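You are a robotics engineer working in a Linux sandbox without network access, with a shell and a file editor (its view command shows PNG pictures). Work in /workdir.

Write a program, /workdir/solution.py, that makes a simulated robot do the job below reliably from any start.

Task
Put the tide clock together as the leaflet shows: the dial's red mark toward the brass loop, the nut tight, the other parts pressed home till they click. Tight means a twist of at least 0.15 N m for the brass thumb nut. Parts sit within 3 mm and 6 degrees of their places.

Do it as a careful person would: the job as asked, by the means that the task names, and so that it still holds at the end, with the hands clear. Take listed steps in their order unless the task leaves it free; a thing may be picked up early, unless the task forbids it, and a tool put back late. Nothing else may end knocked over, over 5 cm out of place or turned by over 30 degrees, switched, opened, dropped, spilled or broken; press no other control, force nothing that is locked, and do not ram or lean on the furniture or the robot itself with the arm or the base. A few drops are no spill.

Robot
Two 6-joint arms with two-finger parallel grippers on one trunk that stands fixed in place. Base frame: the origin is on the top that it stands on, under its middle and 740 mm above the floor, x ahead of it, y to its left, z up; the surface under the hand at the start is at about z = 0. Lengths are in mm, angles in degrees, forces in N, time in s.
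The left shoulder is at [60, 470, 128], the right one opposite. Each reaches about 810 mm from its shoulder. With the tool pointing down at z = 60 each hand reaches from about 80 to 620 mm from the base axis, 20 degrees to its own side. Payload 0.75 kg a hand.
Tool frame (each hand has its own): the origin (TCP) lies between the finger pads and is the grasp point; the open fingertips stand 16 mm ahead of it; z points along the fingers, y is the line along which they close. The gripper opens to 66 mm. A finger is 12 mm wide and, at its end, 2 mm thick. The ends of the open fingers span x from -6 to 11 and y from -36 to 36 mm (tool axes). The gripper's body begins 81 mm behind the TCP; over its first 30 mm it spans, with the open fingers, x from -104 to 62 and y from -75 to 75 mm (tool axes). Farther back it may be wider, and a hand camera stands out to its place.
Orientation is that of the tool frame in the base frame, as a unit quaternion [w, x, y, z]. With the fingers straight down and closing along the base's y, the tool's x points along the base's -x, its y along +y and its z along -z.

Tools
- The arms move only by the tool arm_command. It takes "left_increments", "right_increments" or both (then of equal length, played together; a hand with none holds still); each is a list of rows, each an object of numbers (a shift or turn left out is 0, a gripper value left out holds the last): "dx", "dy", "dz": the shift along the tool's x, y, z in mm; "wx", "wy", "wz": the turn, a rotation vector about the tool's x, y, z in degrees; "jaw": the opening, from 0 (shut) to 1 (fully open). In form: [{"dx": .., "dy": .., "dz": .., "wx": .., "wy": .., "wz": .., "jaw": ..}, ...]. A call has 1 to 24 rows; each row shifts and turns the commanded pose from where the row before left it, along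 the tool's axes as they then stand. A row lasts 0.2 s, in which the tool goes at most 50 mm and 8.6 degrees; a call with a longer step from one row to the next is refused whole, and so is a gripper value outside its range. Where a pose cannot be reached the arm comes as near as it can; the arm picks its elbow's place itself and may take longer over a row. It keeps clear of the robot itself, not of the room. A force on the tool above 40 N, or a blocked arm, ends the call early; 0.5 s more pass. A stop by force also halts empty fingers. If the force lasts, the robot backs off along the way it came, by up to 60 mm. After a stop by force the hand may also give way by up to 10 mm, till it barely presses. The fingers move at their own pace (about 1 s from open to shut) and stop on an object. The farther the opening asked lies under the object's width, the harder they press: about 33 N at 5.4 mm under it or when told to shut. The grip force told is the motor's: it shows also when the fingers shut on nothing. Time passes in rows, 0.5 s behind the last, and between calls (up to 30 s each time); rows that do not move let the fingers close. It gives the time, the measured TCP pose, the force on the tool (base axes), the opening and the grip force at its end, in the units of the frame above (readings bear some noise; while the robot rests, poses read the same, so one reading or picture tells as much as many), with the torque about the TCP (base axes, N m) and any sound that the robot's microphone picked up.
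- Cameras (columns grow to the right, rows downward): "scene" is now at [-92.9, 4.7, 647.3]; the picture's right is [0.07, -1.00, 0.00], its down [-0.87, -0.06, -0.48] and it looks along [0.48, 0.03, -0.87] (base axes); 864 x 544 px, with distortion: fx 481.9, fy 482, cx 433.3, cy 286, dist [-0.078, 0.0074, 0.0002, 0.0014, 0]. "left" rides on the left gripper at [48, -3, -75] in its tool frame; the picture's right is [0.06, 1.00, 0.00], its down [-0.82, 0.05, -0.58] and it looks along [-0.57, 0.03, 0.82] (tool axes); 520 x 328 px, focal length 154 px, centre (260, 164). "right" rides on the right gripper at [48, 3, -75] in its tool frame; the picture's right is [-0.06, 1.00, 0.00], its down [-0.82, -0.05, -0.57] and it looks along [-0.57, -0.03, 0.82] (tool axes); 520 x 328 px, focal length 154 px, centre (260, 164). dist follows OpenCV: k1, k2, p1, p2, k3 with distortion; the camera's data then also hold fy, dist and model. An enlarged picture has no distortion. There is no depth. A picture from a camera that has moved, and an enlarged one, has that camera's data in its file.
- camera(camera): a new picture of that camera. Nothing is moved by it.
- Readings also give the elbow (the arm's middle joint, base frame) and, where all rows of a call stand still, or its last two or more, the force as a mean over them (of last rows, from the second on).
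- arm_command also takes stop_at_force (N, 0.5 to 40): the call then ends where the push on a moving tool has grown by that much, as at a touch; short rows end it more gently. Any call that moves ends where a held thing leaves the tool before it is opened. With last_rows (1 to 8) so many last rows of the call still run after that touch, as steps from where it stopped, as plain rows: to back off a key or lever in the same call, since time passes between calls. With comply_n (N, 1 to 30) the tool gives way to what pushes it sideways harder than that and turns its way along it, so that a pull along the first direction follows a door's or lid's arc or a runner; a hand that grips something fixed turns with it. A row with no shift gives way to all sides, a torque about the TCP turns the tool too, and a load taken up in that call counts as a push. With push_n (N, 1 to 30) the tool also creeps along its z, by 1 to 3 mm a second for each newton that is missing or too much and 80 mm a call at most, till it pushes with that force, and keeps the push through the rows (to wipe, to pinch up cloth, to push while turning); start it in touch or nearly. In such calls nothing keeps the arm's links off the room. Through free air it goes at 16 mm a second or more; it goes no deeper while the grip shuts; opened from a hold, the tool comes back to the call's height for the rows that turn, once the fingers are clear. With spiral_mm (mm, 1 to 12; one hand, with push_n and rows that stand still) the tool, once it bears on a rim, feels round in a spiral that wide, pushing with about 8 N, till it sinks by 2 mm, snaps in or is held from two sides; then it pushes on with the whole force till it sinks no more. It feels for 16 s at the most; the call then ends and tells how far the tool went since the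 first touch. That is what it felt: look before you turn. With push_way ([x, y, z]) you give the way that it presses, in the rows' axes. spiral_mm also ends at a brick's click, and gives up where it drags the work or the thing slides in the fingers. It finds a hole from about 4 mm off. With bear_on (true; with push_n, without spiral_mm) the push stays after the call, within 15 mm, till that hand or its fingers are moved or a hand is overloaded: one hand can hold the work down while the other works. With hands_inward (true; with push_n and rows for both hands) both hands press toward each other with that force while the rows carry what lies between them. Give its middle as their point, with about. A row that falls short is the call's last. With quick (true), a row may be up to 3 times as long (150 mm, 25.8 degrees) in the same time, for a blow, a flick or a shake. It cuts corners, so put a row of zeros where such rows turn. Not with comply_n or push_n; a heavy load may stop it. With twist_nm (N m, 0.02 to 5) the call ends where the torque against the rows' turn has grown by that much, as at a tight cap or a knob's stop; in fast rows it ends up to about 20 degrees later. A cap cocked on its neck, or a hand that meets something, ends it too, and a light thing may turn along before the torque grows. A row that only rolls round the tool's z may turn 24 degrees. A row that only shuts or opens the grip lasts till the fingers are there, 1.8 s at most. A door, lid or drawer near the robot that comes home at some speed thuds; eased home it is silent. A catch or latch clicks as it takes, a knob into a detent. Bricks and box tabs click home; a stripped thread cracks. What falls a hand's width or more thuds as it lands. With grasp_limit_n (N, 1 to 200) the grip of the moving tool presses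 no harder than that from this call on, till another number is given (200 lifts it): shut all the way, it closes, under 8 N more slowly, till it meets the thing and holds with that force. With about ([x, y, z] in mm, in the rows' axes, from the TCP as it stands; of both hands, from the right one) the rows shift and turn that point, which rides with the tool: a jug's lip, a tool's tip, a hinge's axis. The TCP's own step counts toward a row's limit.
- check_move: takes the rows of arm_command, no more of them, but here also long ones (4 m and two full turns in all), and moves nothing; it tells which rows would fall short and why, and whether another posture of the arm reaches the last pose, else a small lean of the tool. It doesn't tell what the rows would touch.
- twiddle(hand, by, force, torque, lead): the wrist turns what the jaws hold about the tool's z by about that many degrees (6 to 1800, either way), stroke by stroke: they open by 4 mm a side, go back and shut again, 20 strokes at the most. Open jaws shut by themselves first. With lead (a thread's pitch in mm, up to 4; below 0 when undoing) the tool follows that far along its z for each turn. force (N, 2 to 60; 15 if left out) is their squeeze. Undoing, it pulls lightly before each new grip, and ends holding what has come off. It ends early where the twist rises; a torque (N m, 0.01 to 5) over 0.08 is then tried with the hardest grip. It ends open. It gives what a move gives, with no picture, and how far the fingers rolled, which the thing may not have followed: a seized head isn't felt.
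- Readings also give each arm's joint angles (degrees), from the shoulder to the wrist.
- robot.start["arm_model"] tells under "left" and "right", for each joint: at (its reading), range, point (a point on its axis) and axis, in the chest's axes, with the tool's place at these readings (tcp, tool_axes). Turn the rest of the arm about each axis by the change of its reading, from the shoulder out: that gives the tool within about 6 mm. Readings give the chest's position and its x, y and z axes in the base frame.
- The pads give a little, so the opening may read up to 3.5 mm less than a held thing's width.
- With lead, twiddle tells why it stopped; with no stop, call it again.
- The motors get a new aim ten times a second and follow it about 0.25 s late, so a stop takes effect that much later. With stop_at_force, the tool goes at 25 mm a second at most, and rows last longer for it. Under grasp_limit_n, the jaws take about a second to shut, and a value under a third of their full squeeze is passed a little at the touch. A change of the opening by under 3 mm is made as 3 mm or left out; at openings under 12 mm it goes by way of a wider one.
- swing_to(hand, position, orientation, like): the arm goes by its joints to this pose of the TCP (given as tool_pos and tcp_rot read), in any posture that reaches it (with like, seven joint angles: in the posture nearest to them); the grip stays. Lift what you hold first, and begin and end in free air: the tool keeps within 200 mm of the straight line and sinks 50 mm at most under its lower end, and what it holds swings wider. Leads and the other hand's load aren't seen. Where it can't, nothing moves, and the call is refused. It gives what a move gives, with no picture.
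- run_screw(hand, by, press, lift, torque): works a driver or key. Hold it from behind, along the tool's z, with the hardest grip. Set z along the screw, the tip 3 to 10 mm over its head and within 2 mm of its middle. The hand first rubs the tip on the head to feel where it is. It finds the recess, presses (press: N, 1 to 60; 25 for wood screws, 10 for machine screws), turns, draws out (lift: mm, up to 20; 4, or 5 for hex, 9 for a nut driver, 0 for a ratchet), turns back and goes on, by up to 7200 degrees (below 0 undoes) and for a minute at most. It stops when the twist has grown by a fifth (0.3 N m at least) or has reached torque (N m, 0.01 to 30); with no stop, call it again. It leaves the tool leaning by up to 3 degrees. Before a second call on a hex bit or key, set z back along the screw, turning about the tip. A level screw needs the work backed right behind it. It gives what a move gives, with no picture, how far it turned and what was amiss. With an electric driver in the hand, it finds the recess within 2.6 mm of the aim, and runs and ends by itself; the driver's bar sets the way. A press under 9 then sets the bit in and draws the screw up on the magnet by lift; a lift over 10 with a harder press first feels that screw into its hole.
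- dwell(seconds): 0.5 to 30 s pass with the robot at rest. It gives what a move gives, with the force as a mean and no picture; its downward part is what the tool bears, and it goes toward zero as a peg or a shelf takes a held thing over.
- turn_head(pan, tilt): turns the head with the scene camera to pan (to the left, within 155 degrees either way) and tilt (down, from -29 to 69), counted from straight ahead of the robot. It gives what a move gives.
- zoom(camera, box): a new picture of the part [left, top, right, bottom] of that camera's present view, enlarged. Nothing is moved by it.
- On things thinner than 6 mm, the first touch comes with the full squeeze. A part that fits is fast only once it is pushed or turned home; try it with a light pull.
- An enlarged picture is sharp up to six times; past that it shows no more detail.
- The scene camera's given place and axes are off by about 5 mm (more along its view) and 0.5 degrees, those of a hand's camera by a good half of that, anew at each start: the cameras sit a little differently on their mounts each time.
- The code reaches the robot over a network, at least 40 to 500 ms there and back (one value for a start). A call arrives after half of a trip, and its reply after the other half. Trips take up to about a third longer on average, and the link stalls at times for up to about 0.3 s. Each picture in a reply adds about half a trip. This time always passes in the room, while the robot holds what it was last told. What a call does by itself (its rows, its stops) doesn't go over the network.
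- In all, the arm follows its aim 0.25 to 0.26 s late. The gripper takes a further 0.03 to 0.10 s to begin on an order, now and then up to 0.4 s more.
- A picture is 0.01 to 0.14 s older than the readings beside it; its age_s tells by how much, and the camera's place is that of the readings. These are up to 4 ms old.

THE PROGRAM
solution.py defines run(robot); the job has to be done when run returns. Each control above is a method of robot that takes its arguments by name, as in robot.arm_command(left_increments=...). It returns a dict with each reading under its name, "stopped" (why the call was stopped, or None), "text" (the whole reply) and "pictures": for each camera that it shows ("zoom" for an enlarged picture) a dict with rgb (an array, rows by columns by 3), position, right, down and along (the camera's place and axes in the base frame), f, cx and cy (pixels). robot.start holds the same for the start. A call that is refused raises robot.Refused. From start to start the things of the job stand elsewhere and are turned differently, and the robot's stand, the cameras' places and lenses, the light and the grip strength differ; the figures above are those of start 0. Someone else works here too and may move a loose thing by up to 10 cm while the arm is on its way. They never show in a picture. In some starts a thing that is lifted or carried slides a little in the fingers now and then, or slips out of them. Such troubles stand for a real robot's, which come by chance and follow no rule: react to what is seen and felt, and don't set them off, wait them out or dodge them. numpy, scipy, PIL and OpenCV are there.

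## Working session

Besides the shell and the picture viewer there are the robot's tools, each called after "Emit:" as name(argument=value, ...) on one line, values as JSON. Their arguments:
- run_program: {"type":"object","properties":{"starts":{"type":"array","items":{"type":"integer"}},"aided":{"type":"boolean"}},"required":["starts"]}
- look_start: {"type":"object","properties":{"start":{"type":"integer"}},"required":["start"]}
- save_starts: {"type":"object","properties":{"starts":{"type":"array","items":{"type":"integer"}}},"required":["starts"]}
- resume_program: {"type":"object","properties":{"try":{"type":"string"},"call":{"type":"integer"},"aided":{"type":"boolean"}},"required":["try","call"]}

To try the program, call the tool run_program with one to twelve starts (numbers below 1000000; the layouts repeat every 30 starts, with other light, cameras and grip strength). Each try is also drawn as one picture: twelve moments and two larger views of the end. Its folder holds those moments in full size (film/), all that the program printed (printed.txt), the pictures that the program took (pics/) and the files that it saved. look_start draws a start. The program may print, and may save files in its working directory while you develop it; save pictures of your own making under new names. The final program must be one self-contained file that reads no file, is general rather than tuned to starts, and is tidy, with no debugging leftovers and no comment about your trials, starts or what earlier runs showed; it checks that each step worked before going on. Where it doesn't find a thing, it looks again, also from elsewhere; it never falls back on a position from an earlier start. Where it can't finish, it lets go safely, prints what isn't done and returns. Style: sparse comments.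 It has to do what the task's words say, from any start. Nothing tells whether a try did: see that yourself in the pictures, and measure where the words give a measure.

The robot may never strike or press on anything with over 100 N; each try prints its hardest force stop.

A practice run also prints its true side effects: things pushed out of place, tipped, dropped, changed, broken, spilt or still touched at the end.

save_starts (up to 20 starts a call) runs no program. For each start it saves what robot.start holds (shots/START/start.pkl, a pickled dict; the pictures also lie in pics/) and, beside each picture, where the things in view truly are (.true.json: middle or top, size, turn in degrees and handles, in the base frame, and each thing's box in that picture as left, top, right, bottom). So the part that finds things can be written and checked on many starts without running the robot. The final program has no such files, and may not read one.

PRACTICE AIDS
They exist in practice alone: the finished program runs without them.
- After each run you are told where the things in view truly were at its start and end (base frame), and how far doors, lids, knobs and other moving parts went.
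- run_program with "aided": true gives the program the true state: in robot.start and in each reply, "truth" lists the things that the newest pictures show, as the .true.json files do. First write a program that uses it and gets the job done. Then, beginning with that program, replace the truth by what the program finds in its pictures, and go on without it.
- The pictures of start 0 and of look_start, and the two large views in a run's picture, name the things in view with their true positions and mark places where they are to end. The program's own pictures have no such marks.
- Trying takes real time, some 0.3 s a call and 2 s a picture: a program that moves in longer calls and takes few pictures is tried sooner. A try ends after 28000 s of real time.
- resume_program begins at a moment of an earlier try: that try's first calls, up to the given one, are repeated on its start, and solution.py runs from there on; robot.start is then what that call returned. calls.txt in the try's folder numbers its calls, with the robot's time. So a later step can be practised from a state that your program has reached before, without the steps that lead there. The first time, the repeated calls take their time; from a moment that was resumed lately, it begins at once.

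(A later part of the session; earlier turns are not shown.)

Emit:
run_program(starts=[3,10,15,2], aided=true)

```text
start 3: the program ran to its end; ended at 699 s after 527 calls; force stops 0; side effects: none; picture: runs/029_start3/film.png
truly, at the start (base frame, mm): tide clock case middle [348.0, 89.0, 21.0], turned -81.0 degrees; tide dial middle [380.0, 390.0, 6.0], turned 22.0 degrees; clock cell middle [119.0, 189.0, 7.0], turned -149.0 degrees; clock movement middle [286.0, 242.0, 23.0], turned -140.0 degrees; brass thumb nut middle [99.0, -3.0, 4.0], turned -82.0 degrees; red clock hand middle [148.0, -189.0, 6.0], turned 86.0 degrees; blue clock rim middle [341.0, -163.0, 9.0], turned -84.0 degrees; cell cradle middle [205.0, -65.0, 7.0], turned -90.0 degrees; leaflet middle [589.0, 70.0, 133.0], turned -90.0 degrees; green hopper middle [405.0, -325.0, 25.0], turned -90.0 degrees; white sleeve middle [310.0, -340.0, 11.0], turned -90.0 degrees; grounds tray middle [210.0, -359.0, 19.0], turned -180.0 degrees; cone burr middle [320.0, -420.0, 13.0], turned -90.0 degrees
truly, at the end (base frame, mm): tide clock case middle [281.0, 66.0, 21.0], turned -86.0 degrees; tide dial middle [266.0, 65.0, 35.0], turned -86.0 degrees; clock movement middle [266.0, 65.0, 35.0], turned -176.0 degrees; brass thumb nut middle [266.0, 65.0, 45.0], turned -22.0 degrees; red clock hand middle [285.0, 66.0, 57.0], turned -87.0 degrees; blue clock rim middle [266.0, 65.0, 45.0], turned -91.0 degrees; grounds tray middle [210.0, -359.0, 19.0], turned -180.0 degrees; white sleeve middle [310.0, -340.0, 11.0], turned -90.0 degrees; cone burr middle [320.0, -420.0, 13.0], turned -90.0 degrees; green hopper middle [405.0, -325.0, 25.0], turned -90.0 degrees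; ring burr middle [410.0, -420.0, 10.0], turned -90.0 degrees; cell cradle middle [205.0, -65.0, 7.0], turned -90.0 degrees; table mill box middle [370.0, -540.0, 95.0], turned -90.0 degrees
.  65.  37.] -91.0 0
      step 494 r [-0.9 0.0 0.2 | -0.0 0.4 -0.1] z 76.8 F [-1.3 -0.2  0.4]
      step 495 r [1.2 0.1 -0.1 | -0.1 -0.4 0.1] z 76.5 F [0.1 0.7 0. ]
      step 496 r [0.2 -0.2 0.2 | -0.1 0.1 -0.5] z 76.8 F [1.3 0.2 0.1]
    look 142 left dial sup 0.84 mark 1.00 n 123 chi 3 [-0.6 0.6 -0.3 | 0.1 0.0 -0.2] at [264.6  63.1  28.7] -86.7  TRUE [266.  65.  29.] -86.0 0
    look 143 left case sup 0.93 mark 1.00 n 15 chi 0 [-0.0 0.0 -0.0 | 0.0 0.0 0.0] at [264.8  62.2  -0. ] -86.3 BAD TRUE [266.  65.   0.] -86.0 0
    look 144 left rim sup 0.77 mark 0.77 n 141 chi 2 [0.1 -0.0 0.0 | -0.1 -0.1 0.0] at [265.1  62.6  37.4] -6.3  TRUE [266.  65.  37.] -91.0 0
      step 502 l [0.1 0.4 -0.7 | -0.2 -0.1 0.1] z 75.9 F [0.  0.3 1.5]
      step 503 r [0.8 -0.7 0.5 | -0.4 -0.3 -0.2] z 75.1 F [ 0.  -0.8  1.1]
      step 504 l [-1.0 1.4 -1.3 | 0.3 0.1 -0.3] z 73.3 F [-1.3  2.3  0.5]
      step 505 r [0.8 0.4 0.4 | -0.4 -0.2 -0.3] z 73.5 F [ 0.4 -0.9  1.4]
      step 506 l [-0.1 0.9 0.2 | 0.2 0.2 0.2] z 73.3 F [-1.5  2.2 -0.3]
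      step 507 r [0.7 0.4 1.3 | -0.5 -0.3 -0.5] z 73.4 F [ 0.7 -0.1  1.7]
      step 508 l [0.3 0.2 1.4 | 0.1 0.1 0.3] z 73.5 F [-0.9  2.4  2.4]
      step 509 r [-0.8 -0.3 0.5 | -0.1 0.1 -0.1] z 73.2 F [ 0.2 -1.   7.2] load 5
      step 510 l [0.2 -0.3 0.4 | 0.0 0.0 0.2] z 73.3 F [-0.1 -0.4  4.8] load 5
      step 511 r [-0.9 -0.0 -0.0 | -0.2 0.2 -0.0] z 72.5 F [-0.4 -1.2 10.4] load 8
      step 512 l [0.1 -0.4 0.7 | 0.0 -0.0 -0.0] z 73.3 F [ 0.3 -1.   6.4] load 8
    >> 513 arm_command heard: snap
      step 513 r [-0.7 -0.1 0.2 | -0.3 0.1 -0.1] z 72.0 F [-2.1 -3.1 14.3] load 11
  ## withdraw left rim call 520 t 689
    look 145 left case sup 0.84 mark 0.88 n 45 chi 2 [0.4 0.2 -0.1 | 0.0 -0.0 0.2] at [265.2  62.4  -0.1] -86.2  TRUE [266.  65.   0.] -86.0 0
    look 146 left rim sup 0.73 mark 0.73 n 140 chi 2 [-0.1 -0.2 -0.4 | 0.1 -0.0 -0.0] at [265.   62.4  35.6] -6.2  TRUE [266.  65.  36.] -91.0 0
  ## locate case call 526 t 698
    look 147 scene case sup 0.95 mark 1.00 n 60 chi 0 [0.1 0.0 0.0 | -0.0 -0.0 -0.1] at [265.   62.2   0. ] -86.3  TRUE [266.  65.   0.] -86.0 0
  DONE rim miss [ 0.22 -0.08  0.04  0.  ] call 527 t 698 real 743
The clock is together.
  FINAL cell True [0.31 0.   0.03 0.05]
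  FINAL movement True [ 0.31 -0.02  0.04  0.22]
  FINAL dial True [ 0.4   0.15  0.06 -0.28]
  FINAL nut True [0. 0. 0. 0.]
  FINAL hand True [ 0.22  0.    0.01 -1.11]
  FINAL rim True [ 0.22 -0.08  0.04  0.  ]
  FINAL calls 527 t 698 real 743

start 10: the program ran to its end; ended at 759 s after 666 calls; force stops 0; side effects: none; picture: runs/029_start10/film.png
truly, at the start (base frame, mm): tide clock case middle [412.0, 14.0, 21.0], turned -95.0 degrees; tide dial middle [389.0, 299.0, 6.0], turned -155.0 degrees; clock cell middle [211.0, -35.0, 7.0], turned 105.0 degrees; clock movement middle [235.0, 68.0, 23.0], turned -44.0 degrees; brass thumb nut middle [229.0, 187.0, 4.0], turned -53.0 degrees; red clock hand middle [253.0, -208.0, 6.0], turned 96.0 degrees; blue clock rim middle [403.0, -197.0, 9.0], turned -87.0 degrees; cell cradle middle [255.0, -115.0, 7.0], turned -90.0 degrees; leaflet middle [639.0, 20.0, 133.0], turned -90.0 degrees; green hopper middle [455.0, -375.0, 25.0], turned -90.0 degrees; white sleeve middle [360.0, -390.0, 11.0], turned -90.0 degrees; grounds tray middle [260.0, -409.0, 19.0], turned -180.0 degrees; cone burr middle [370.0, -470.0, 13.0], turned -90.0 degrees; ring burr middle [460.0, -470.0, 10.0], turned -90.0 degrees
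truly, at the end (base frame, mm): tide clock case middle [410.0, 20.0, 21.0], turned -94.0 degrees; tide dial middle [395.0, 21.0, 35.0], turned -94.0 degrees; clock movement middle [395.0, 21.0, 35.0], turned -94.0 degrees; brass thumb nut middle [395.0, 21.0, 45.0], turned 49.0 degrees; red clock hand middle [414.0, 19.0, 57.0], turned -94.0 degrees; blue clock rim middle [395.0, 21.0, 45.0], turned -82.0 degrees; grounds tray middle [260.0, -409.0, 19.0], turned -180.0 degrees; white sleeve middle [360.0, -390.0, 11.0], turned -90.0 degrees; cell cradle middle [255.0, -115.0, 7.0], turned -90.0 degrees; cone burr middle [370.0, -470.0, 13.0], turned -90.0 degrees; green hopper middle [455.0, -375.0, 25.0], turned -90.0 degrees; ring burr middle [460.0, -470.0, 10.0], turned -90.0 degrees; table mill box middle [420.0, -590.0, 95.0], turned -90.0 degrees
] z 74.7 F [2.1 1.  0.4]
      step 632 r [1.7 0.4 -0.5 | 0.1 -0.4 0.1] z 75.9 F [ 1.9  3.2 -0.9]
      step 633 r [-1.6 -1.5 -1.1 | -0.4 0.4 0.4] z 75.4 F [ 3.   1.3 -0.2]
      step 634 r [-0.4 -0.3 -0.5 | -0.1 0.1 0.1] z 75.9 F [ 0.4  0.9 -0.5]
    look 160 left dial sup 0.83 mark 1.00 n 120 chi 1 [0.1 0.5 -0.1 | 0.1 0.0 -0.1] at [393.3  20.9  28.9] -93.6  TRUE [395.  21.  29.] -94.0 0
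    look 161 left case sup 0.89 mark -1.00 n 9 chi 0 [-0.0 -0.1 -0.0 | -0.0 0.0 0.0] at [392.6  20.4   0. ] -94.0 BAD TRUE [395.  21.   0.] -94.0 0
    look 162 left rim sup 0.70 mark 0.70 n 138 chi 1 [0.0 0.2 -0.0 | 0.0 0.1 -0.0] at [392.8  20.7  37.2] 5.9  TRUE [395.  21.  37.] -82.0 0
      step 640 l [0.0 -0.5 0.7 | 0.0 0.2 -0.1] z 77.1 F [ 0.7 -0.6  1.3]
      step 641 r [0.0 0.3 1.1 | 0.2 0.0 -0.0] z 75.5 F [ 0.3 -0.7  1.2]
      step 642 l [-1.3 0.4 -0.4 | 0.3 0.7 -0.2] z 74.1 F [-1.6  1.7  0.2]
      step 643 r [1.3 0.6 0.6 | 0.1 -0.2 -0.1] z 73.5 F [-0.4  0.   1.4]
      step 644 l [0.6 0.1 1.1 | 0.3 0.3 -0.0] z 74.0 F [-2.6  1.1  1.5]
      step 645 r [1.5 0.8 1.3 | 0.2 -0.3 -0.2] z 73.2 F [1.8 0.5 4.3]
      step 646 l [0.7 0.1 1.7 | 0.4 0.2 0.1] z 73.6 F [0.3 1.5 1.9]
      step 647 r [-0.2 -0.1 0.5 | 0.2 0.1 0.2] z 73.0 F [-2.3 -3.3  7.5] load 5
      step 648 l [-0.1 0.0 0.3 | -0.0 0.0 0.1] z 73.1 F [-0.4  0.   6.3] load 5
      step 649 r [-0.1 0.1 0.6 | 0.1 0.1 0.1] z 73.0 F [-1.1 -1.2 10.5] load 8
      step 650 l [-0.2 -0.1 0.5 | 0.2 -0.2 -0.1] z 72.9 F [-0.7  0.5  9.6] load 8
    >> 651 arm_command heard: snap
      step 651 r [-0.2 -0.5 -0.2 | 0.0 0.1 0.2] z 72.1 F [-1.4 -1.4 12.1] load 11
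  ## withdraw left rim call 658 t 749
    look 163 left case sup 0.85 mark -1.00 n 34 chi 1 [-0.2 0.0 -0.1 | 0.0 0.1 0.1] at [392.4  20.5  -0.1] -94.0  TRUE [395.  21.   0.] -94.0 0
    look 164 left rim sup 0.72 mark 0.72 n 134 chi 1 [-0.2 0.1 -0.1 | 0.2 0.1 -0.0] at [392.6  20.7  35.9] 5.9  TRUE [395.  21.  36.] -82.0 0
  ## locate case call 665 t 758
    look 165 scene case sup 0.86 mark 0.73 n 56 chi 0 [-0.1 -0.0 -0.0 | 0.0 -0.0 -0.1] at [392.6  20.4   0. ] -94.1  TRUE [395.  21.   0.] -94.0 0
  DONE rim miss [ 0.25 -0.02  0.09  0.  ] call 666 t 758 real 860
The clock is together.
  FINAL cell True [ 0.45 -0.07  0.05  0.39]
  FINAL movement True [0.13 0.   0.03 0.03]
  FINAL dial True [0.71 0.11 0.03 0.46]
  FINAL nut True [0.01 0.   0.   0.  ]
  FINAL hand True [ 2.42  0.    0.01 -0.32]
  FINAL rim True [ 0.25 -0.02  0.09  0.  ]
  FINAL calls 666 t 758 real 860

start 15: the program ran to its end; ended at 898 s after 701 calls; force stops 0; side effects: none; picture: runs/029_start15/film.png
truly, at the start (base frame, mm): tide clock case middle [345.0, 91.0, 21.0], turned -94.0 degrees; tide dial middle [358.0, 368.0, 6.0], turned 135.0 degrees; clock cell middle [169.0, 19.0, 7.0], turned 108.0 degrees; clock movement middle [88.0, 313.0, 23.0], turned -86.0 degrees; brass thumb nut middle [134.0, 114.0, 4.0], turned -27.0 degrees; red clock hand middle [102.0, -54.0, 6.0], turned 40.0 degrees; blue clock rim middle [369.0, -135.0, 9.0], turned 10.0 degrees; cell cradle middle [205.0, -65.0, 7.0], turned -90.0 degrees; leaflet middle [589.0, 70.0, 133.0], turned -90.0 degrees; green hopper middle [405.0, -325.0, 25.0], turned -90.0 degrees; white sleeve middle [310.0, -340.0, 11.0], turned -90.0 degrees; grounds tray middle [210.0, -359.0, 19.0], turned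 -180.0 degrees; cone burr middle [320.0, -420.0, 13.0], turned -90.0 degrees; ring burr middle [410.0, -420.0, 10.0], turned -90.0 degrees
truly, at the end (base frame, mm): tide clock case middle [344.0, 94.0, 21.0], turned -95.0 degrees; tide dial middle [329.0, 95.0, 35.0], turned -95.0 degrees; brass thumb nut middle [329.0, 95.0, 45.0], turned 84.0 degrees; red clock hand middle [348.0, 94.0, 57.0], turned -95.0 degrees; blue clock rim middle [329.0, 95.0, 45.0], turned -4.0 degrees; grounds tray middle [210.0, -359.0, 19.0], turned -180.0 degrees; white sleeve middle [310.0, -340.0, 11.0], turned -90.0 degrees; cone burr middle [320.0, -420.0, 13.0], turned -90.0 degrees; green hopper middle [405.0, -325.0, 25.0], turned -90.0 degrees; ring burr middle [410.0, -420.0, 10.0], turned -90.0 degrees; cell cradle middle [205.0, -65.0, 7.0], turned -90.0 degrees; table mill box middle [370.0, -540.0, 95.0], turned -90.0 degrees
9.  95.   0.] -95.0 0
    look 173 right rim sup 0.74 mark 0.74 n 135 chi 1 [-0.1 -0.1 0.7 | -0.1 0.0 -0.0] at [332.   97.3  37.2] -14.9  TRUE [329.  96.  37.] -4.0 0
      step 670 r [-0.5 -0.4 -1.0 | -0.8 0.8 0.1] z 75.3 F [-1.8 -1.6  0. ]
    look 174 left dial sup 0.82 mark 1.00 n 118 chi 1 [0.1 0.5 -0.2 | 0.1 -0.1 -0.1] at [331.8  97.9  28.7] -95.3  TRUE [329.  95.  29.] -95.0 0
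    look 175 left case sup 0.78 mark -1.00 n 9 chi 0 [0.0 -0.0 -0.0 | -0.0 -0.0 0.0] at [331.9  97.3  -0. ] -95.1 BAD TRUE [329.  95.   0.] -95.0 0
    look 176 left rim sup 0.72 mark 0.72 n 139 chi 2 [0.1 0.3 0.0 | 0.0 -0.1 -0.0] at [332.1  97.7  37.2] -15.1  TRUE [329.  96.  37.] -4.0 0
      step 676 l [-0.6 -0.1 -0.3 | 0.0 0.0 -0.0] z 76.0 F [ 1.1 -0.1  1.7]
      step 677 r [1.0 0.3 -0.3 | -0.8 0.2 0.2] z 74.0 F [ 0.4  0.1 -0.6]
      step 678 l [-0.8 0.3 -1.2 | 0.3 0.3 -0.1] z 73.1 F [-2.2  1.8  1.2]
      step 679 r [-0.7 -0.0 1.3 | -0.9 0.9 -0.2] z 74.1 F [-1.5 -1.3  1.1]
      step 680 l [-0.5 0.1 0.4 | 0.3 0.3 -0.1] z 73.2 F [-0.4  1.3  0. ]
      step 681 r [0.8 0.6 1.6 | -1.0 0.3 -0.1] z 73.4 F [-2.5 -5.1  2.5]
      step 682 l [0.2 0.2 1.1 | 0.3 0.1 0.1] z 72.9 F [0.  1.3 2.5]
      step 683 r [0.7 0.4 0.4 | 0.2 -0.1 -0.2] z 73.3 F [-0.6 -3.2  5.6] load 5
      step 684 l [0.1 -0.0 0.4 | 0.2 -0.1 0.0] z 72.8 F [-1.7  2.6  8.2] load 5
      step 685 r [0.9 0.3 0.5 | -0.1 -0.1 -0.0] z 73.1 F [-0.4 -0.4  8.6] load 8
      step 686 l [0.2 -0.2 0.6 | 0.0 -0.1 0.1] z 72.6 F [-0.9  0.9  8.6] load 8
    >> 687 arm_command heard: snap
      step 687 r [0.4 0.3 -0.3 | -0.2 0.1 0.0] z 72.0 F [ 0.6 -2.3 10.8] load 11
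  ## withdraw left rim call 694 t 889
    look 177 left case sup 0.87 mark -1.00 n 30 chi 0 [-0.0 0.2 -0.1 | 0.0 -0.0 -0.0] at [331.9  97.5  -0.1] -95.1  TRUE [329.  95.   0.] -95.0 0
    look 178 left rim sup 0.74 mark 0.74 n 139 chi 2 [-0.2 -0.0 -0.4 | 0.1 0.0 0.0] at [331.8  97.6  35.6] -15.1  TRUE [329.  95.  36.] -4.0 0
  ## locate case call 700 t 898
    look 179 scene case sup 0.89 mark 0.85 n 61 chi 0 [0.0 0.0 0.0 | -0.0 -0.0 0.1] at [331.9  97.3  -0. ] -95.0  TRUE [329.  95.   0.] -95.0 0
  DONE rim miss [ 0.31 -0.06  0.06  0.  ] call 701 t 898 real 945
The clock is together.
  FINAL cell True [ 0.26  0.05  0.04 -0.08]
  FINAL movement True [0.83 0.   0.02 0.04]
  FINAL dial True [ 0.57  0.13  0.09 -0.16]
  FINAL nut True [0. 0. 0. 0.]
  FINAL hand True [ 0.71 -0.03  0.01  0.04]
  FINAL rim True [ 0.31 -0.06  0.06  0.  ]
  FINAL calls 701 t 898 real 945

start 2: the program ran to its end; ended at 973 s after 698 calls; force stops 0; side effects: none; picture: runs/029_start2/film.png
truly, at the start (base frame, mm): tide clock case middle [382.0, 108.0, 21.0], turned 65.0 degrees; tide dial middle [505.0, 340.0, 6.0], turned -77.0 degrees; clock cell middle [180.0, 126.0, 7.0], turned -14.0 degrees; clock movement middle [181.0, -7.0, 23.0], turned 127.0 degrees; brass thumb nut middle [144.0, 243.0, 4.0], turned 0.0 degrees; red clock hand middle [171.0, -200.0, 6.0], turned -89.0 degrees; blue clock rim middle [396.0, -141.0, 9.0], turned -88.0 degrees; cell cradle middle [255.0, -115.0, 7.0], turned -90.0 degrees; leaflet middle [635.0, -15.0, 133.0], turned -90.0 degrees; white sleeve middle [360.0, -390.0, 11.0], turned -90.0 degrees
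truly, at the end (base frame, mm): tide clock case middle [380.0, 114.0, 21.0], turned 65.0 degrees; tide dial middle [393.0, 108.0, 35.0], turned 65.0 degrees; brass thumb nut middle [394.0, 108.0, 45.0], turned 113.0 degrees; red clock hand middle [376.0, 116.0, 57.0], turned 66.0 degrees; blue clock rim middle [394.0, 108.0, 45.0], turned -101.0 degrees; grounds tray middle [260.0, -409.0, 19.0], turned -180.0 degrees; white sleeve middle [360.0, -390.0, 11.0], turned -90.0 degrees; cell cradle middle [255.0, -115.0, 7.0], turned -90.0 degrees; cone burr middle [370.0, -470.0, 13.0], turned -90.0 degrees; green hopper middle [455.0, -375.0, 25.0], turned -90.0 degrees; ring burr middle [460.0, -470.0, 10.0], turned -90.0 degrees; table mill box middle [420.0, -590.0, 95.0], turned -90.0 degrees
-0.2  0.6  0.6]
    look 182 left dial sup 0.63 mark 1.00 n 116 chi 7 [-0.1 0.5 0.4 | -0.2 -0.1 -0.1] at [395.5 111.6  29.2] 64.9  TRUE [393. 108.  29.] 65.0 0
    look 183 left case sup 0.80 mark 0.91 n 20 chi 1 [-0.0 0.1 0.0 | 0.0 0.0 0.0] at [395.8 111.2  -0.1] 64.8  TRUE [394. 108.   0.] 65.0 0
    look 184 left rim sup 0.73 mark 0.73 n 138 chi 6 [-0.1 0.3 -0.6 | 0.3 0.1 0.0] at [395.8 111.   36.6] -15.3  TRUE [394. 107.  37.] -101.0 0
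      step 669 l [0.9 -0.8 1.0 | -0.1 -0.2 0.2] z 77.1 F [ 0.5 -0.4  1.2]
      step 670 l [-0.4 1.2 -0.3 | 0.5 -0.0 0.0] z 75.7 F [0.7 0.3 0.3]
      step 671 l [-0.8 -0.1 0.5 | 0.1 0.2 0.1] z 76.6 F [-0.7  0.5  0. ]
      step 672 l [-0.2 0.3 0.4 | 0.3 -0.2 -0.2] z 76.5 F [-1.8  1.9  0.1]
      step 673 r [0.6 0.3 1.2 | -0.1 -0.4 -0.2] z 75.6 F [1.  1.  1.2]
      step 674 l [-0.1 -0.7 -0.2 | 0.2 0.3 0.1] z 73.8 F [-1.5  0.2  0.6]
      step 675 r [0.0 0.3 2.0 | -0.1 -0.2 -0.1] z 74.9 F [-1.5 -1.7  0.6]
      step 676 l [0.3 -0.2 0.9 | 0.2 0.1 0.1] z 73.4 F [-0.4 -0.1  0.4]
      step 677 r [-0.2 0.4 1.3 | -0.3 -0.0 -0.2] z 73.1 F [-3.4 -2.9  2.4]
      step 678 l [1.0 -0.3 1.8 | 0.3 -0.1 0.2] z 73.3 F [-0.3  1.   2.3]
      step 679 r [-0.2 -0.1 0.6 | -0.0 -0.0 -0.0] z 73.0 F [-1.2 -2.   7. ] load 5
      step 680 l [0.0 -0.1 0.4 | -0.0 0.2 -0.0] z 73.0 F [-1.7  1.5  7.2] load 5
      step 681 r [-0.2 -0.2 0.4 | -0.1 0.1 -0.1] z 72.7 F [-3.3 -2.9 10. ] load 8
      step 682 l [-0.1 -0.1 0.5 | 0.3 0.1 -0.2] z 72.8 F [-1.3 -0.4  9.6] load 8
    >> 683 arm_command heard: snap
      step 683 r [-0.3 0.3 -0.1 | -0.2 0.2 -0.1] z 72.1 F [-0.1 -0.6 12.5] load 11
  ## withdraw left rim call 690 t 961
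    look 185 left case sup 0.96 mark 1.00 n 71 chi 1 [-0.2 -0.1 0.1 | -0.0 0.0 -0.0] at [395.7 111.   -0. ] 64.8  TRUE [394. 108.   0.] 65.0 0
    look 186 left rim sup 0.73 mark 0.73 n 136 chi 3 [-0.0 0.5 -0.4 | 0.2 0.1 -0.0] at [395.8 111.3  35.4] -15.4  TRUE [394. 108.  36.] -101.0 0
  ## locate case call 697 t 972
    look 187 scene case sup 0.89 mark 0.93 n 83 chi 3 [0.1 -0.2 -0.0 | -0.0 -0.0 0.2] at [395.9 110.8  -0.1] 64.9  TRUE [394. 108.   0.] 65.0 0
  DONE rim miss [ 0.27 -0.06  0.11  0.  ] call 698 t 972 real 1047
The clock is together.
  FINAL cell True [0.17 0.04 0.02 0.59]
  FINAL movement True [ 0.31 -0.03  0.03  0.16]
  FINAL dial True [0.12 0.12 0.06 0.12]
  FINAL nut True [0.01 0.   0.   0.  ]
  FINAL hand True [ 1.67 -0.04  0.01  0.7 ]
  FINAL rim True [ 0.27 -0.06  0.11  0.  ]
  FINAL calls 698 t 972 real 1047
```

View /workdir/runs/029_start2/film.png

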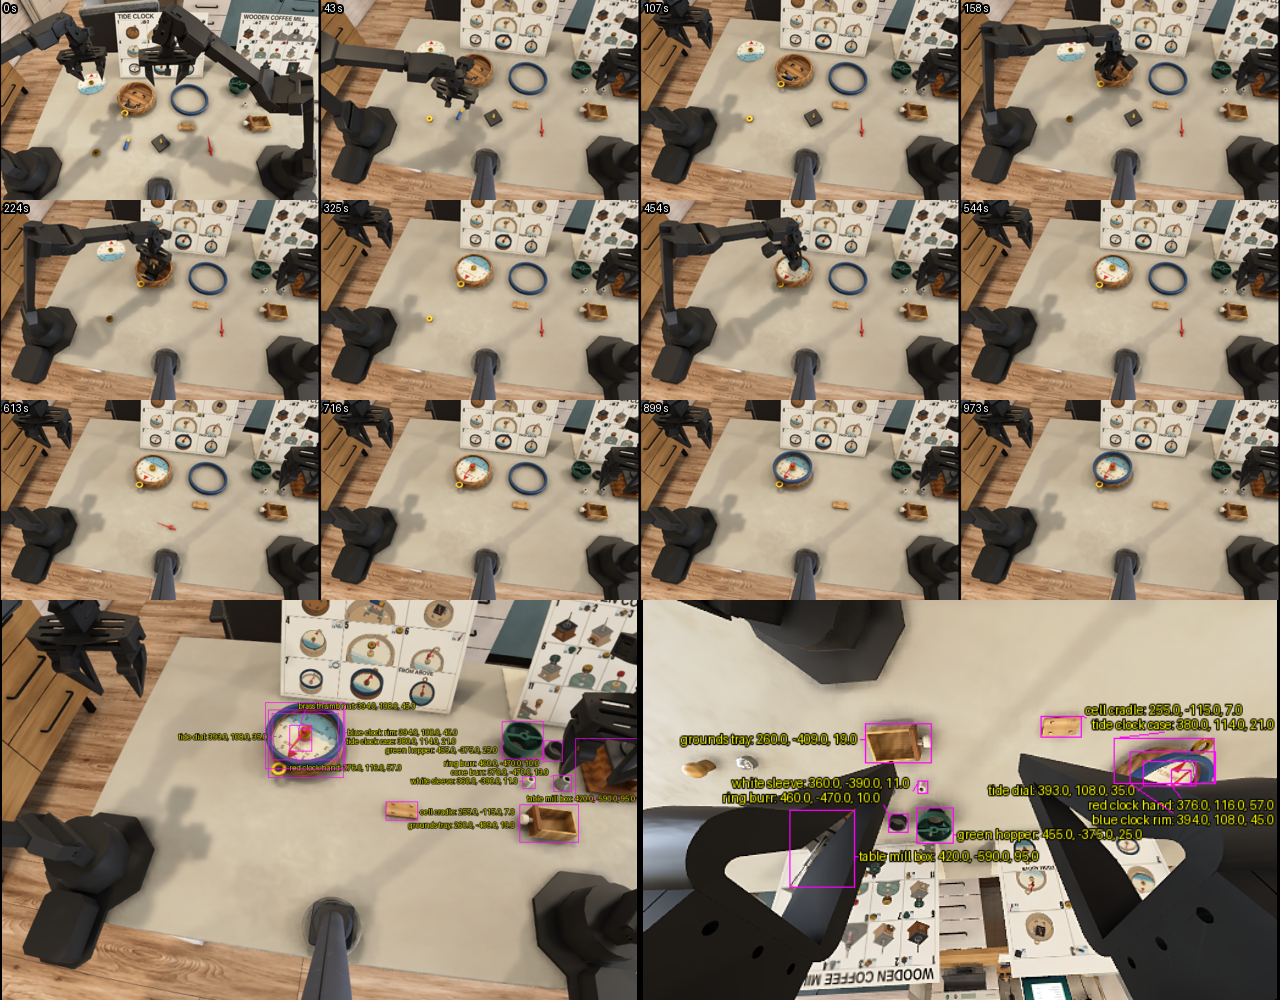

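```bash
cd /workdir && cp -r src old/src_v3; cat > s2.sh <<'EOF'
#!/bin/bash
# very short summary
for d in "$@"; do echo "--- $d"; grep -E "^[a-zA-Z]|  DONE|>>|## (set_down|press|fasten|gauge)|plan .*cost" $d/printed.txt | grep -v CHECKPOINT | cut -c1-150; echo "BAD looks: $(grep -c BAD $d/printed.txt)"; done
EOF
chmod +x s2.sh; ./s2.sh runs/029_start10 runs/029_start15 runs/029_start2
```

```text
--- runs/029_start10
    plan cell [210. -36.] -> [446.  10.] cost 3.1 right lean 10 twists [-30, 152] span 558
  ## gauge right call 23 t 7
    >> 62 arm_command heard: snap
  DONE cell miss [ 0.44 -0.06  0.05  0.47] call 73 t 84 real 100
    plan movement [234.  68.] -> [396.  15.] cost 0.9 left lean 10 twists [-28, 45] span 553
  ## gauge left call 76 t 84
    >> 123 arm_command heard: snap
  DONE movement miss [0.13 0.   0.02 0.03] call 134 t 160 real 177
    plan dial [388. 298.] -> [396.  15.] cost 1.1 left lean 10 twists [46, -54] span 566
  DONE dial miss [0.91 0.02 0.04 0.12] call 209 t 245 real 276
    plan nut [227. 187.] -> [396.  16.] cost 1.8 left lean 0 twists [-1, -120] span 585
  DONE nut miss [ 0. -0.  0.  0.] call 405 t 470 real 533
    plan hand [ 270. -207.] -> [394.  21.] cost 4.4 right lean 10 twists [21, -136] span 584
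    >> 443 arm_command heard: snap
  DONE hand miss [ 2.41  0.    0.01 -0.32] call 455 t 527 real 593
    plan rim [ 401. -197.] -> [393.  21.] cost 0.2 right lean 0 twists [30, 45] span 556
    plan rim [394.   8.] -> [393.  20.] cost 0.1 left lean 0 twists [32, 32] span 534
  ## press rim call 624 t 698
    >> 651 arm_command heard: snap
  DONE rim miss [ 0.25 -0.02  0.09  0.  ] call 666 t 758 real 860
The clock is together.
BAD looks: 18
--- runs/029_start15
    plan cell [172.  23.] -> [383.  93.] cost 10.0 right lean 18 twists [-27, 158] span 569
    plan cell [172.  23.] -> [145.  60.] cost 7.0 right lean 0 twists [-31, -7] span 551
  ## gauge right call 23 t 7
    >> 66 arm_command heard: snap
  DONE cell miss [ 0.26  0.04  0.03 -0.07] call 77 t 102 real 115
    plan movement [ 92. 317.] -> [333.  95.] cost 16.1 left lean 0 twists [8, 40] span 481
    plan movement [ 92. 317.] -> [170.  38.] cost 16.0 left lean 0 twists [8, -10] span 463
    plan movement [ 92. 317.] -> [ 200. -152.] cost 22.1 left lean 18 twists [4, -146] span 587
    plan movement [ 92. 317.] -> [ 152. -175.] cost 24.1 left lean 18 twists [4, 161] span 594
    plan movement [ 92. 317.] -> [180. 178.] cost 16.0 left lean 0 twists [8, -2] span 338
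    plan movement [ 92. 317.] -> [ 228. -195.] cost inf
    plan movement [ 92. 317.] -> [142. 212.] cost 16.0 left lean 0 twists [8, -6] span 296
  ## gauge left call 80 t 102
movement: the movement doesn't go onto its seat
  ## set_down left movement  call 197 t 252
    plan movement [144. 212.] -> [333.  95.] cost 0.7 left lean 0 twists [89, 37] span 481
    >> 226 arm_command stopped in row 4 (left hand): the held thing left the tool; the commanded pose is now the measured one
movement: stopped in row 4 (left hand): the held thing left the tool; the commanded pose is now the measured one
    plan movement [143. 212.] -> [333.  95.] cost 0.1 left lean 0 twists [-1, 37] span 481
    >> 278 arm_command heard: snap
  DONE movement miss [ 0.83 -0.    0.02  0.04] call 289 t 371 real 404
    plan dial [362. 370.] -> [333.  95.] cost 1.2 left lean 0 twists [114, -52] span 492
  DONE dial miss [ 0.34 -0.    0.04 -0.16] call 355 t 457 real 489
    plan nut [137. 116.] -> [333.  95.] cost 0.2 left lean 0 twists [-1, -122] span 488
  DONE nut miss [ 0. -0.  0.  0.] call 510 t 653 real 722
    plan hand [116. -66.] -> [332.  97.] cost 1.4 left lean 0 twists [-37, 128] span 486
    plan hand [332.  97.] -> [332.  97.] cost 0.4 left lean 0 twists [-56, -52] span 489
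    >> 600 arm_command heard: snap
  DONE hand miss [ 0.7  -0.03  0.01  0.03] call 611 t 778 real 829
    plan rim [ 371. -133.] -> [332.  98.] cost 0.9 right lean 0 twists [38, 76] span 570
  ## press rim call 664 t 839
    >> 687 arm_command heard: snap
  DONE rim miss [ 0.31 -0.06  0.06  0.  ] call 701 t 898 real 945
The clock is together.
BAD looks: 10
--- runs/029_start2
    plan cell [180. 131.] -> [350. 128.] cost 1.1 left lean 0 twists [-56, -110] span 520
  ## gauge left call 23 t 8
cell: the fingers missed the cell
    plan cell [130. 126.] -> [352. 125.] cost 1.2 left lean 0 twists [-63, -110] span 523
cell: the case or the cell can't be made out
    >> 74 arm_command stopped in row 1 (left hand): the held thing left the tool; the commanded pose is now the measured one
cell: stopped in row 1 (left hand): the held thing left the tool; the commanded pose is now the measured one
    plan cell [354. 126.] -> [352. 125.] cost 0.6 left lean 0 twists [63, 68] span 501
    >> 123 arm_command heard: snap
  DONE cell miss [0.15 0.04 0.02 0.58] call 134 t 179 real 189
    plan movement [182.  -5.] -> [398. 104.] cost 0.1 left lean 0 twists [-22, -22] span 515
    >> 170 arm_command heard: snap
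  DONE movement miss [ 0.32 -0.03  0.02  0.15] call 181 t 242 real 255
    plan dial [508. 341.] -> [397. 104.] cost 2.1 left lean 0 twists [130, -42] span 525
  DONE dial miss [ 0.27 -0.02  0.04  0.1 ] call 239 t 325 real 348
    plan nut [146. 246.] -> [397. 104.] cost 0.2 left lean 0 twists [-8, -112] span 521
  DONE nut miss [ 0. -0.  0.  0.] call 397 t 544 real 604
    plan hand [ 152. -197.] -> [393. 109.] cost inf
    plan hand [ 152. -197.] -> [142.   0.] cost 0.4 right lean 0 twists [70, 0] span 493
    plan hand [142.   0.] -> [393. 109.] cost 0.1 left lean 0 twists [20, -22] span 518
  ## gauge right call 400 t 544
  ## set_down right hand  call 419 t 583
    plan hand [143.  -0.] -> [394. 111.] cost 0.1 left lean 0 twists [25, -22] span 518
  ## press hand call 491 t 686
    >> 502 arm_command heard: snap
  DONE hand miss [ 1.66 -0.04  0.01  0.71] call 511 t 716 real 766
    plan rim [ 398. -138.] -> [393. 111.] cost 4.1 right lean 18 twists [26, 60] span 584
  ## press rim call 654 t 899
    >> 683 arm_command heard: snap
  DONE rim miss [ 0.27 -0.06  0.11  0.  ] call 698 t 972 real 1047
The clock is together.
BAD looks: 23
```

```bash
cd /workdir && awk '/===== movement/,/===== dial/' runs/029_start15/printed.txt | cut -c1-175 | sed -n 14,125p
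```

```text
    plan movement [ 92. 317.] -> [142. 212.] cost 16.0 left lean 0 twists [8, -6] span 296
  ## pick left movement  call 80 t 102
  ## gauge left call 80 t 102
    look 32 left case sup 0.95 mark 1.00 n 351 chi 3 [-3.7 3.7 1.4 | 0.3 1.8 4.2] at [329.3  98.7   1.4] -90.2  TRUE [330.  92.   0.] -94.0 0
    look 33 left case sup 0.94 mark 1.00 n 341 chi 1 [-0.5 -0.7 0.2 | -0.1 0.1 0.0] at [332.9  94.1   0.2] -94.3  TRUE [330.  92.   0.] -94.0 0
    look 34 left case sup 0.90 mark 1.00 n 304 chi 0 [0.1 0.0 -0.1 | 0.1 0.0 -0.0] at [333.5  94.8  -0. ] -94.4  TRUE [330.  92.   0.] -94.0 0
    look 35 left movement sup 0.91 mark 0.96 n 105 chi 3 [0.4 -1.0 0.9 | -0.0 -0.0 -0.1] at [ 92.7 315.3   0.8] 4.0  TRUE [ 88. 313.   0.] -86.0 0
    look 36 left movement sup 0.88 mark 0.81 n 105 chi 1 [-0.1 -0.1 -0.2 | 0.0 -0.0 -0.0] at [ 91.9 316.1  -0.2] 4.1  TRUE [ 88. 313.   0.] -86.0 0
      step 94 l [-0.1 -0.7 -1.5 | 0.7 -0.1 0.3] z 21.3 F [-0.4  0.9  0. ]
      step 95 l [0.0 -0.7 0.4 | 0.8 -0.2 0.1] z 21.2 F [ 0.4 -1.4 -0.4]
      step 96 l [-0.4 0.4 0.9 | 1.0 -0.1 -0.0] z 21.7 F [-0.8 -2.  -1.5]
    grasp movement 52.7 [-0.4 0.5 0.9 | 1.0 -0.1 -0.1]
    look 37 left movement sup 0.85 mark 0.64 n 94 chi 45 [0.1 0.0 -5.1 | 0.7 -0.4 -0.1] at [ 92.7 315.6  22.3] 4.4 BAD TRUE [ 89. 312.  22.] -85.0 1
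    look 38 left movement sup 0.92 mark 0.78 n 93 chi 3 [0.1 -0.1 -5.4 | 0.3 -0.6 0.0] at [ 92.8 315.4  22. ] 4.5  TRUE [ 89. 312.  22.] -85.0 1
    held True [-0.2 0.1 5.4 | -0.6 0.3 -0.0] w 53.0
  ## insert left movement call 100 t 138
  ## approach left movement call 100 t 138
    look 39 left case sup 0.91 mark 0.97 n 226 chi 1 [0.4 0.3 0.1 | -0.0 -0.1 0.1] at [333.6  94.9   0.2] -94.2  TRUE [330.  92.   0.] -94.0 0
    look 40 left movement sup 0.43 mark 0.59 n 93 chi 5 [0.2 0.8 -0.2 | -0.2 -0.0 0.0] at [332.8  91.6  69.6] -4.6 BAD TRUE [330.  88.  65.] -95.0 1
    look 41 left movement sup 0.67 mark 0.61 n 94 chi 2 [-0.5 -2.3 -0.3 | -9.6 1.6 0.0] at [332.2  88.5  69.5] -4.6  TRUE [330.  88.  65.] -95.0 1
    held True [-2.3 -0.3 0.3 | 0.8 -9.7 0.2] w 52.7
    look 42 left case sup 0.93 mark 0.94 n 164 chi 1 [0.1 -0.0 0.0 | -0.1 0.0 -0.0] at [333.3  94.7   0.1] -94.3  TRUE [330.  92.   0.] -94.0 0
    look 43 left movement sup 0.53 mark 0.50 n 94 chi 0 [-0.0 0.1 -0.0 | 0.1 -0.1 0.0] at [332.6  95.2  25.2] -4.0  TRUE [329.  92.  17.] -94.0 10
    held True [0.1 -0.0 0.1 | -0.1 0.1 -0.0] w 52.7
      step 110 l [0.2 -1.2 1.4 | -0.1 0.1 -0.4] z 21.8 F [-0.7  1.9  0.8]
      step 111 l [-1.0 -0.4 -0.0 | 0.2 0.4 -0.2] z 20.4 F [-1.   1.5  0. ]
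      step 112 l [-0.0 -0.2 -0.3 | 0.3 0.3 -0.3] z 20.1 F [ 0.8 -3.   0.1]
      step 113 l [-0.0 -1.0 1.5 | -0.1 0.4 -0.0] z 19.1 F [-1.3  1.2  3.1]
      step 114 l [0.2 0.2 1.9 | 0.2 0.5 -0.2] z 18.5 F [-1.9  2.8  3.4]
      step 115 l [0.2 0.2 2.5 | 0.2 0.5 -0.2] z 18.5 F [-2.   2.1  7.8]
      step 116 l [0.2 0.2 2.4 | 0.2 0.5 -0.2] z 18.4 F [-4.1  6.   9.4]
      step 118 l [0.3 0.6 -2.3 | 0.3 0.0 -0.2] z 18.6 F [-1.  -0.2 -2.2]
    look 44 left case sup 0.94 mark 0.94 n 153 chi 0 [0.0 -0.0 -0.1 | -0.0 0.0 -0.1] at [333.3  94.7  -0. ] -94.4  TRUE [330.  92.   0.] -94.0 0
    look 45 left movement sup 0.62 mark 0.67 n 93 chi 1 [0.1 0.1 -0.1 | 0.4 -0.3 0.0] at [334.   95.8  18.5] -4.7  TRUE [331.  92.  11.] -95.0 10
    held True [0.1 0.1 0.1 | -0.3 0.4 -0.1] w 52.7
      step 121 l [-0.7 0.5 -2.2 | 0.6 0.5 0.1] z 18.8 F [ 2.5 -2.2 -1.7]
      step 122 l [0.3 1.3 -1.7 | 0.8 0.2 -0.0] z 19.2 F [-0.2  0.2 -0.8]
      step 123 l [0.3 0.9 -1.4 | 0.7 0.2 -0.2] z 19.5 F [ 1.3 -2.3 -2.4]
      step 124 l [0.2 -0.4 0.3 | 0.3 0.1 -0.2] z 21.2 F [ 1.9 -2.1 -1.7]
      step 125 l [0.1 -0.8 1.6 | 0.2 0.1 -0.2] z 20.3 F [-0.9  0.7  1.3]
      step 126 l [-0.2 -0.9 0.9 | 0.3 0.4 -0.2] z 18.7 F [-1.2  2.6  1.8]
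      step 127 l [-0.0 -1.6 2.3 | 0.1 0.3 -0.0] z 18.5 F [0.3 0.7 4.2]
      step 128 l [0.2 -1.6 2.4 | -0.0 0.3 -0.1] z 18.4 F [-0.3 -1.4  5.4]
      step 130 l [-0.5 0.9 -1.9 | 0.1 0.1 0.0] z 19.2 F [ 1.5 -1.  -1.8]
    look 46 left case sup 0.91 mark 0.94 n 163 chi 1 [-0.1 -0.1 0.0 | -0.1 -0.0 0.0] at [333.2  94.6   0.1] -94.3  TRUE [330.  92.   0.] -94.0 0
    look 47 left movement sup 0.57 mark 0.56 n 93 chi 0 [-0.0 0.0 -0.2 | 0.1 0.1 -0.1] at [332.5  94.5  19.1] -4.4  TRUE [330.  91.  12.] -94.0 9
    held True [-0.0 -0.0 0.1 | 0.1 0.1 0.1] w 52.7
      step 133 l [0.3 -0.4 0.2 | 0.1 0.3 -0.1] z 21.1 F [ 0.4 -2.  -1.7]
      step 134 l [-0.0 -0.9 2.5 | 0.1 0.4 -0.1] z 21.1 F [-2.   2.9 -0.3]
      step 135 l [-0.1 0.3 -0.1 | 0.5 0.5 -0.1] z 18.5 F [-2.6  3.5  0.6]
      step 136 l [0.1 0.1 2.3 | 0.5 0.5 -0.1] z 18.3 F [-2.6  3.6  4.3]
      step 137 l [0.4 -0.3 2.4 | 0.3 0.5 -0.1] z 18.2 F [-3.5  3.1  5.3]
      step 139 l [-0.6 0.8 -2.2 | 0.2 0.2 0.1] z 18.6 F [ 1.4 -1.5 -2.2]
    look 48 left case sup 0.91 mark 0.94 n 164 chi 2 [-0.2 0.3 -0.2 | -0.0 0.0 0.0] at [333.   95.   -0.1] -94.3  TRUE [330.  92.   0.] -94.0 0
    look 49 left movement sup 0.55 mark 0.48 n 93 chi 1 [0.1 0.0 -0.3 | 0.1 -0.3 0.1] at [333.   94.1  18.4] -4.2  TRUE [330.  91.  12.] -94.0 9
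    held True [-0.0 0.1 0.3 | -0.2 0.2 -0.1] w 52.7
      step 142 l [0.2 -1.4 0.2 | 0.4 0.3 -0.2] z 20.9 F [ 1.3 -2.5 -1.6]
      step 143 l [-0.7 0.7 -0.0 | 0.9 0.6 -0.2] z 20.7 F [-1.1  0.8 -0.7]
      step 144 l [0.2 -0.1 0.2 | 0.7 0.5 -0.2] z 20.9 F [ 0.6 -0.4 -1.5]
      step 145 l [0.5 -0.7 -0.0 | 0.7 0.7 -0.3] z 18.4 F [-3.   3.2  0.7]
      step 146 l [0.5 -1.0 2.3 | 0.6 0.6 -0.3] z 18.2 F [-2.1  2.9  0.4]
      step 147 l [0.3 -1.2 2.3 | 0.4 1.0 0.0] z 17.9 F [-2.5  1.9  3.3]
      step 148 l [0.4 -1.3 2.9 | 0.8 0.7 -0.1] z 18.4 F [-3.1  4.   6.3]
      step 149 l [0.4 -1.4 2.5 | 0.8 0.7 -0.1] z 18.4 F [-1.2 -1.1  7.4]
      step 151 l [0.1 0.2 -2.3 | -0.1 0.1 -0.1] z 18.6 F [ 1.4 -3.6 -1.3]
    look 50 left case sup 0.90 mark 0.94 n 165 chi 2 [0.3 -0.1 0.1 | -0.0 0.0 -0.1] at [333.4  94.9   0.2] -94.4  TRUE [330.  92.   0.] -94.0 0
    look 51 left movement sup 0.58 mark 0.48 n 93 chi 1 [0.1 -0.0 -0.0 | -0.1 -0.5 -0.0] at [334.1  94.3  18.5] -4.5  TRUE [331.  91.  11.] -94.0 9
    held True [-0.0 0.1 0.0 | -0.5 -0.1 -0.1] w 52.7
      step 154 l [1.4 -0.9 -0.6 | 0.4 0.1 -0.0] z 20.3 F [ 3.  -3.5 -1.1]
      step 155 l [0.5 -0.2 -0.5 | 0.6 0.3 0.1] z 20.4 F [ 1.6 -1.3 -1.3]
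      step 156 l [0.4 0.3 -0.9 | 0.6 0.3 0.1] z 20.0 F [ 3.9 -4.2 -0.3]
      step 157 l [0.5 1.1 0.7 | 0.8 0.3 -0.2] z 18.2 F [-1.2  1.9  1. ]
      step 158 l [0.4 1.0 2.5 | 0.6 0.4 -0.1] z 18.2 F [-2.5  3.   4.2]
      step 159 l [0.3 0.9 2.5 | 0.6 0.4 0.3] z 18.2 F [-0.9  2.8  4.2]
      step 161 l [0.2 2.4 -2.0 | 0.5 0.2 -0.1] z 18.8 F [ 2.5 -2.8 -1.7]
    look 52 left case sup 0.95 mark 1.00 n 133 chi 1 [-0.1 0.1 -0.0 | -0.0 0.0 -0.0] at [333.2  95.    0. ] -94.4  TRUE [330.  92.   0.] -94.0 0
    look 53 left movement sup 0.59 mark 0.59 n 93 chi 0 [0.0 0.0 0.0 | -0.0 -0.2 -0.0] at [333.   98.4  18.8] -4.2  TRUE [330.  95.  11.] -94.0 10
    held True [0.0 0.0 -0.0 | -0.2 -0.0 0.0] w 52.7
      step 164 l [-0.1 0.5 0.0 | 0.2 -0.1 -0.0] z 20.7 F [ 1.8 -2.9 -0.6]
      step 165 l [-0.6 0.5 0.4 | 0.3 -0.0 -0.1] z 21.1 F [ 0.8 -0.2 -1.7]
      step 166 l [-0.4 0.2 0.4 | 0.2 0.0 -0.3] z 21.1 F [ 0.5 -1.4 -0.4]
      step 167 l [-0.2 -0.0 1.9 | 0.1 -0.1 -0.3] z 20.5 F [-1.1  2.   1.1]
      step 168 l [-0.1 -0.9 1.9 | -0.3 0.1 -0.0] z 19.9 F [-0.2 -0.4  0.3]
      step 169 l [-0.1 0.9 0.6 | 0.3 0.1 -0.1] z 18.0 F [-1.6  1.4  1.7]
      step 170 l [-0.1 0.8 2.5 | 0.3 0.1 0.1] z 18.0 F [-2.8  1.9  5.8]
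      step 171 l [-0.2 0.7 2.5 | 0.2 0.2 0.2] z 18.0 F [-2.7  3.   6.8]
      step 173 l [-0.2 1.4 -2.2 | 0.4 0.1 0.1] z 18.5 F [ 0.2 -0.2 -1.1]
    look 54 left case sup 0.87 mark 1.00 n 151 chi 2 [0.3 -0.3 -0.2 | 0.0 -0.0 -0.0] at [333.5  94.6  -0.2] -94.4  TRUE [330.  92.   0.] -94.0 0
    look 55 left movement sup 0.60 mark 0.56 n 93 chi 1 [0.0 0.0 -0.0 | -0.1 -0.4 -0.0] at [333.4  97.7  18.6] -4.2  TRUE [330.  94.  11.] -94.0 9
    held True [0.0 0.1 0.0 | -0.4 -0.1 -0.0] w 52.7
      step 176 l [0.5 1.3 -1.6 | 0.6 0.0 -0.1] z 18.9 F [ 1.1 -1.  -1.2]
      step 177 l [0.8 -0.0 -0.9 | 0.2 -0.0 -0.1] z 19.6 F [ 1.2 -4.  -2. ]
      step 178 l [0.0 -0.2 -0.6 | 0.2 0.1 0.1] z 19.8 F [ 1.7 -2.5 -1.7]
      step 179 l [0.0 -0.8 1.5 | 0.0 0.1 0.1] z 18.8 F [0.1 0.  1.4]
      step 180 l [0.5 -0.8 1.7 | 0.1 0.0 -0.1] z 18.1 F [-0.6  1.7  1.6]
      step 181 l [0.5 -0.7 2.5 | 0.3 0.0 -0.1] z 18.1 F [-1.6  1.1  4.7]
      step 182 l [0.5 -0.6 2.5 | 0.3 0.0 -0.1] z 18.1 F [-0.6  0.1  4.6]
      step 184 l [-0.1 1.1 -1.8 | 0.2 0.0 -0.1] z 18.8 F [ 1.9 -2.  -2. ]
    look 56 left case sup 0.95 mark 0.93 n 151 chi 1 [0.0 0.2 0.1 | -0.0 0.0 0.0] at [333.5  94.9   0.2] -94.4  TRUE [330.  92.   0.] -94.0 0
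    look 57 left movement sup 0.57 mark 0.56 n 93 chi 0 [0.1 -0.0 -0.0 | 0.1 -0.3 0.1] at [334.   96.5  18.7] -4.5  TRUE [331.  93.  11.] -95.0 9
    held True [-0.0 0.1 0.0 | -0.2 0.1 -0.1] w 52.7
      step 187 l [1.3 -0.7 -0.4 | -0.4 -0.5 -0.1] z 20.2 F [ 2.4 -3.3 -1.4]
      step 188 l [-0.0 1.0 -0.4 | 0.0 -0.2 -0.0] z 20.2 F [ 1.9 -1.2 -1.8]
      step 189 l [-0.1 0.6 -0.4 | -0.2 -0.2 -0.0] z 20.1 F [ 1.2 -0.6 -0.5]
      step 190 l [-0.0 -0.3 1.3 | -0.3 -0.1 -0.0] z 18.9 F [-0.8  0.8  0.7]
      step 191 l [0.3 0.0 1.6 | -0.1 -0.2 -0.0] z 18.0 F [-0.6  1.   1. ]
      step 192 l [0.0 0.2 2.4 | -0.2 -0.2 -0.0] z 17.9 F [-0.9  2.3  2.2]
      step 193 l [0.1 -0.0 2.4 | -0.2 -0.2 -0.0] z 17.8 F [-1.8  2.5  9.2]
      step 194 l [0.2 -0.1 2.5 | -0.2 -0.2 -0.0] z 17.8 F [-1.5  2.1  7.2]
      step 196 l [-0.4 0.9 -2.3 | 0.2 0.1 0.0] z 17.9 F [ 0.7 -1.8 -1.4]
movement: the movement doesn't go onto its seat
  ## set_down left movement  call 197 t 252
```

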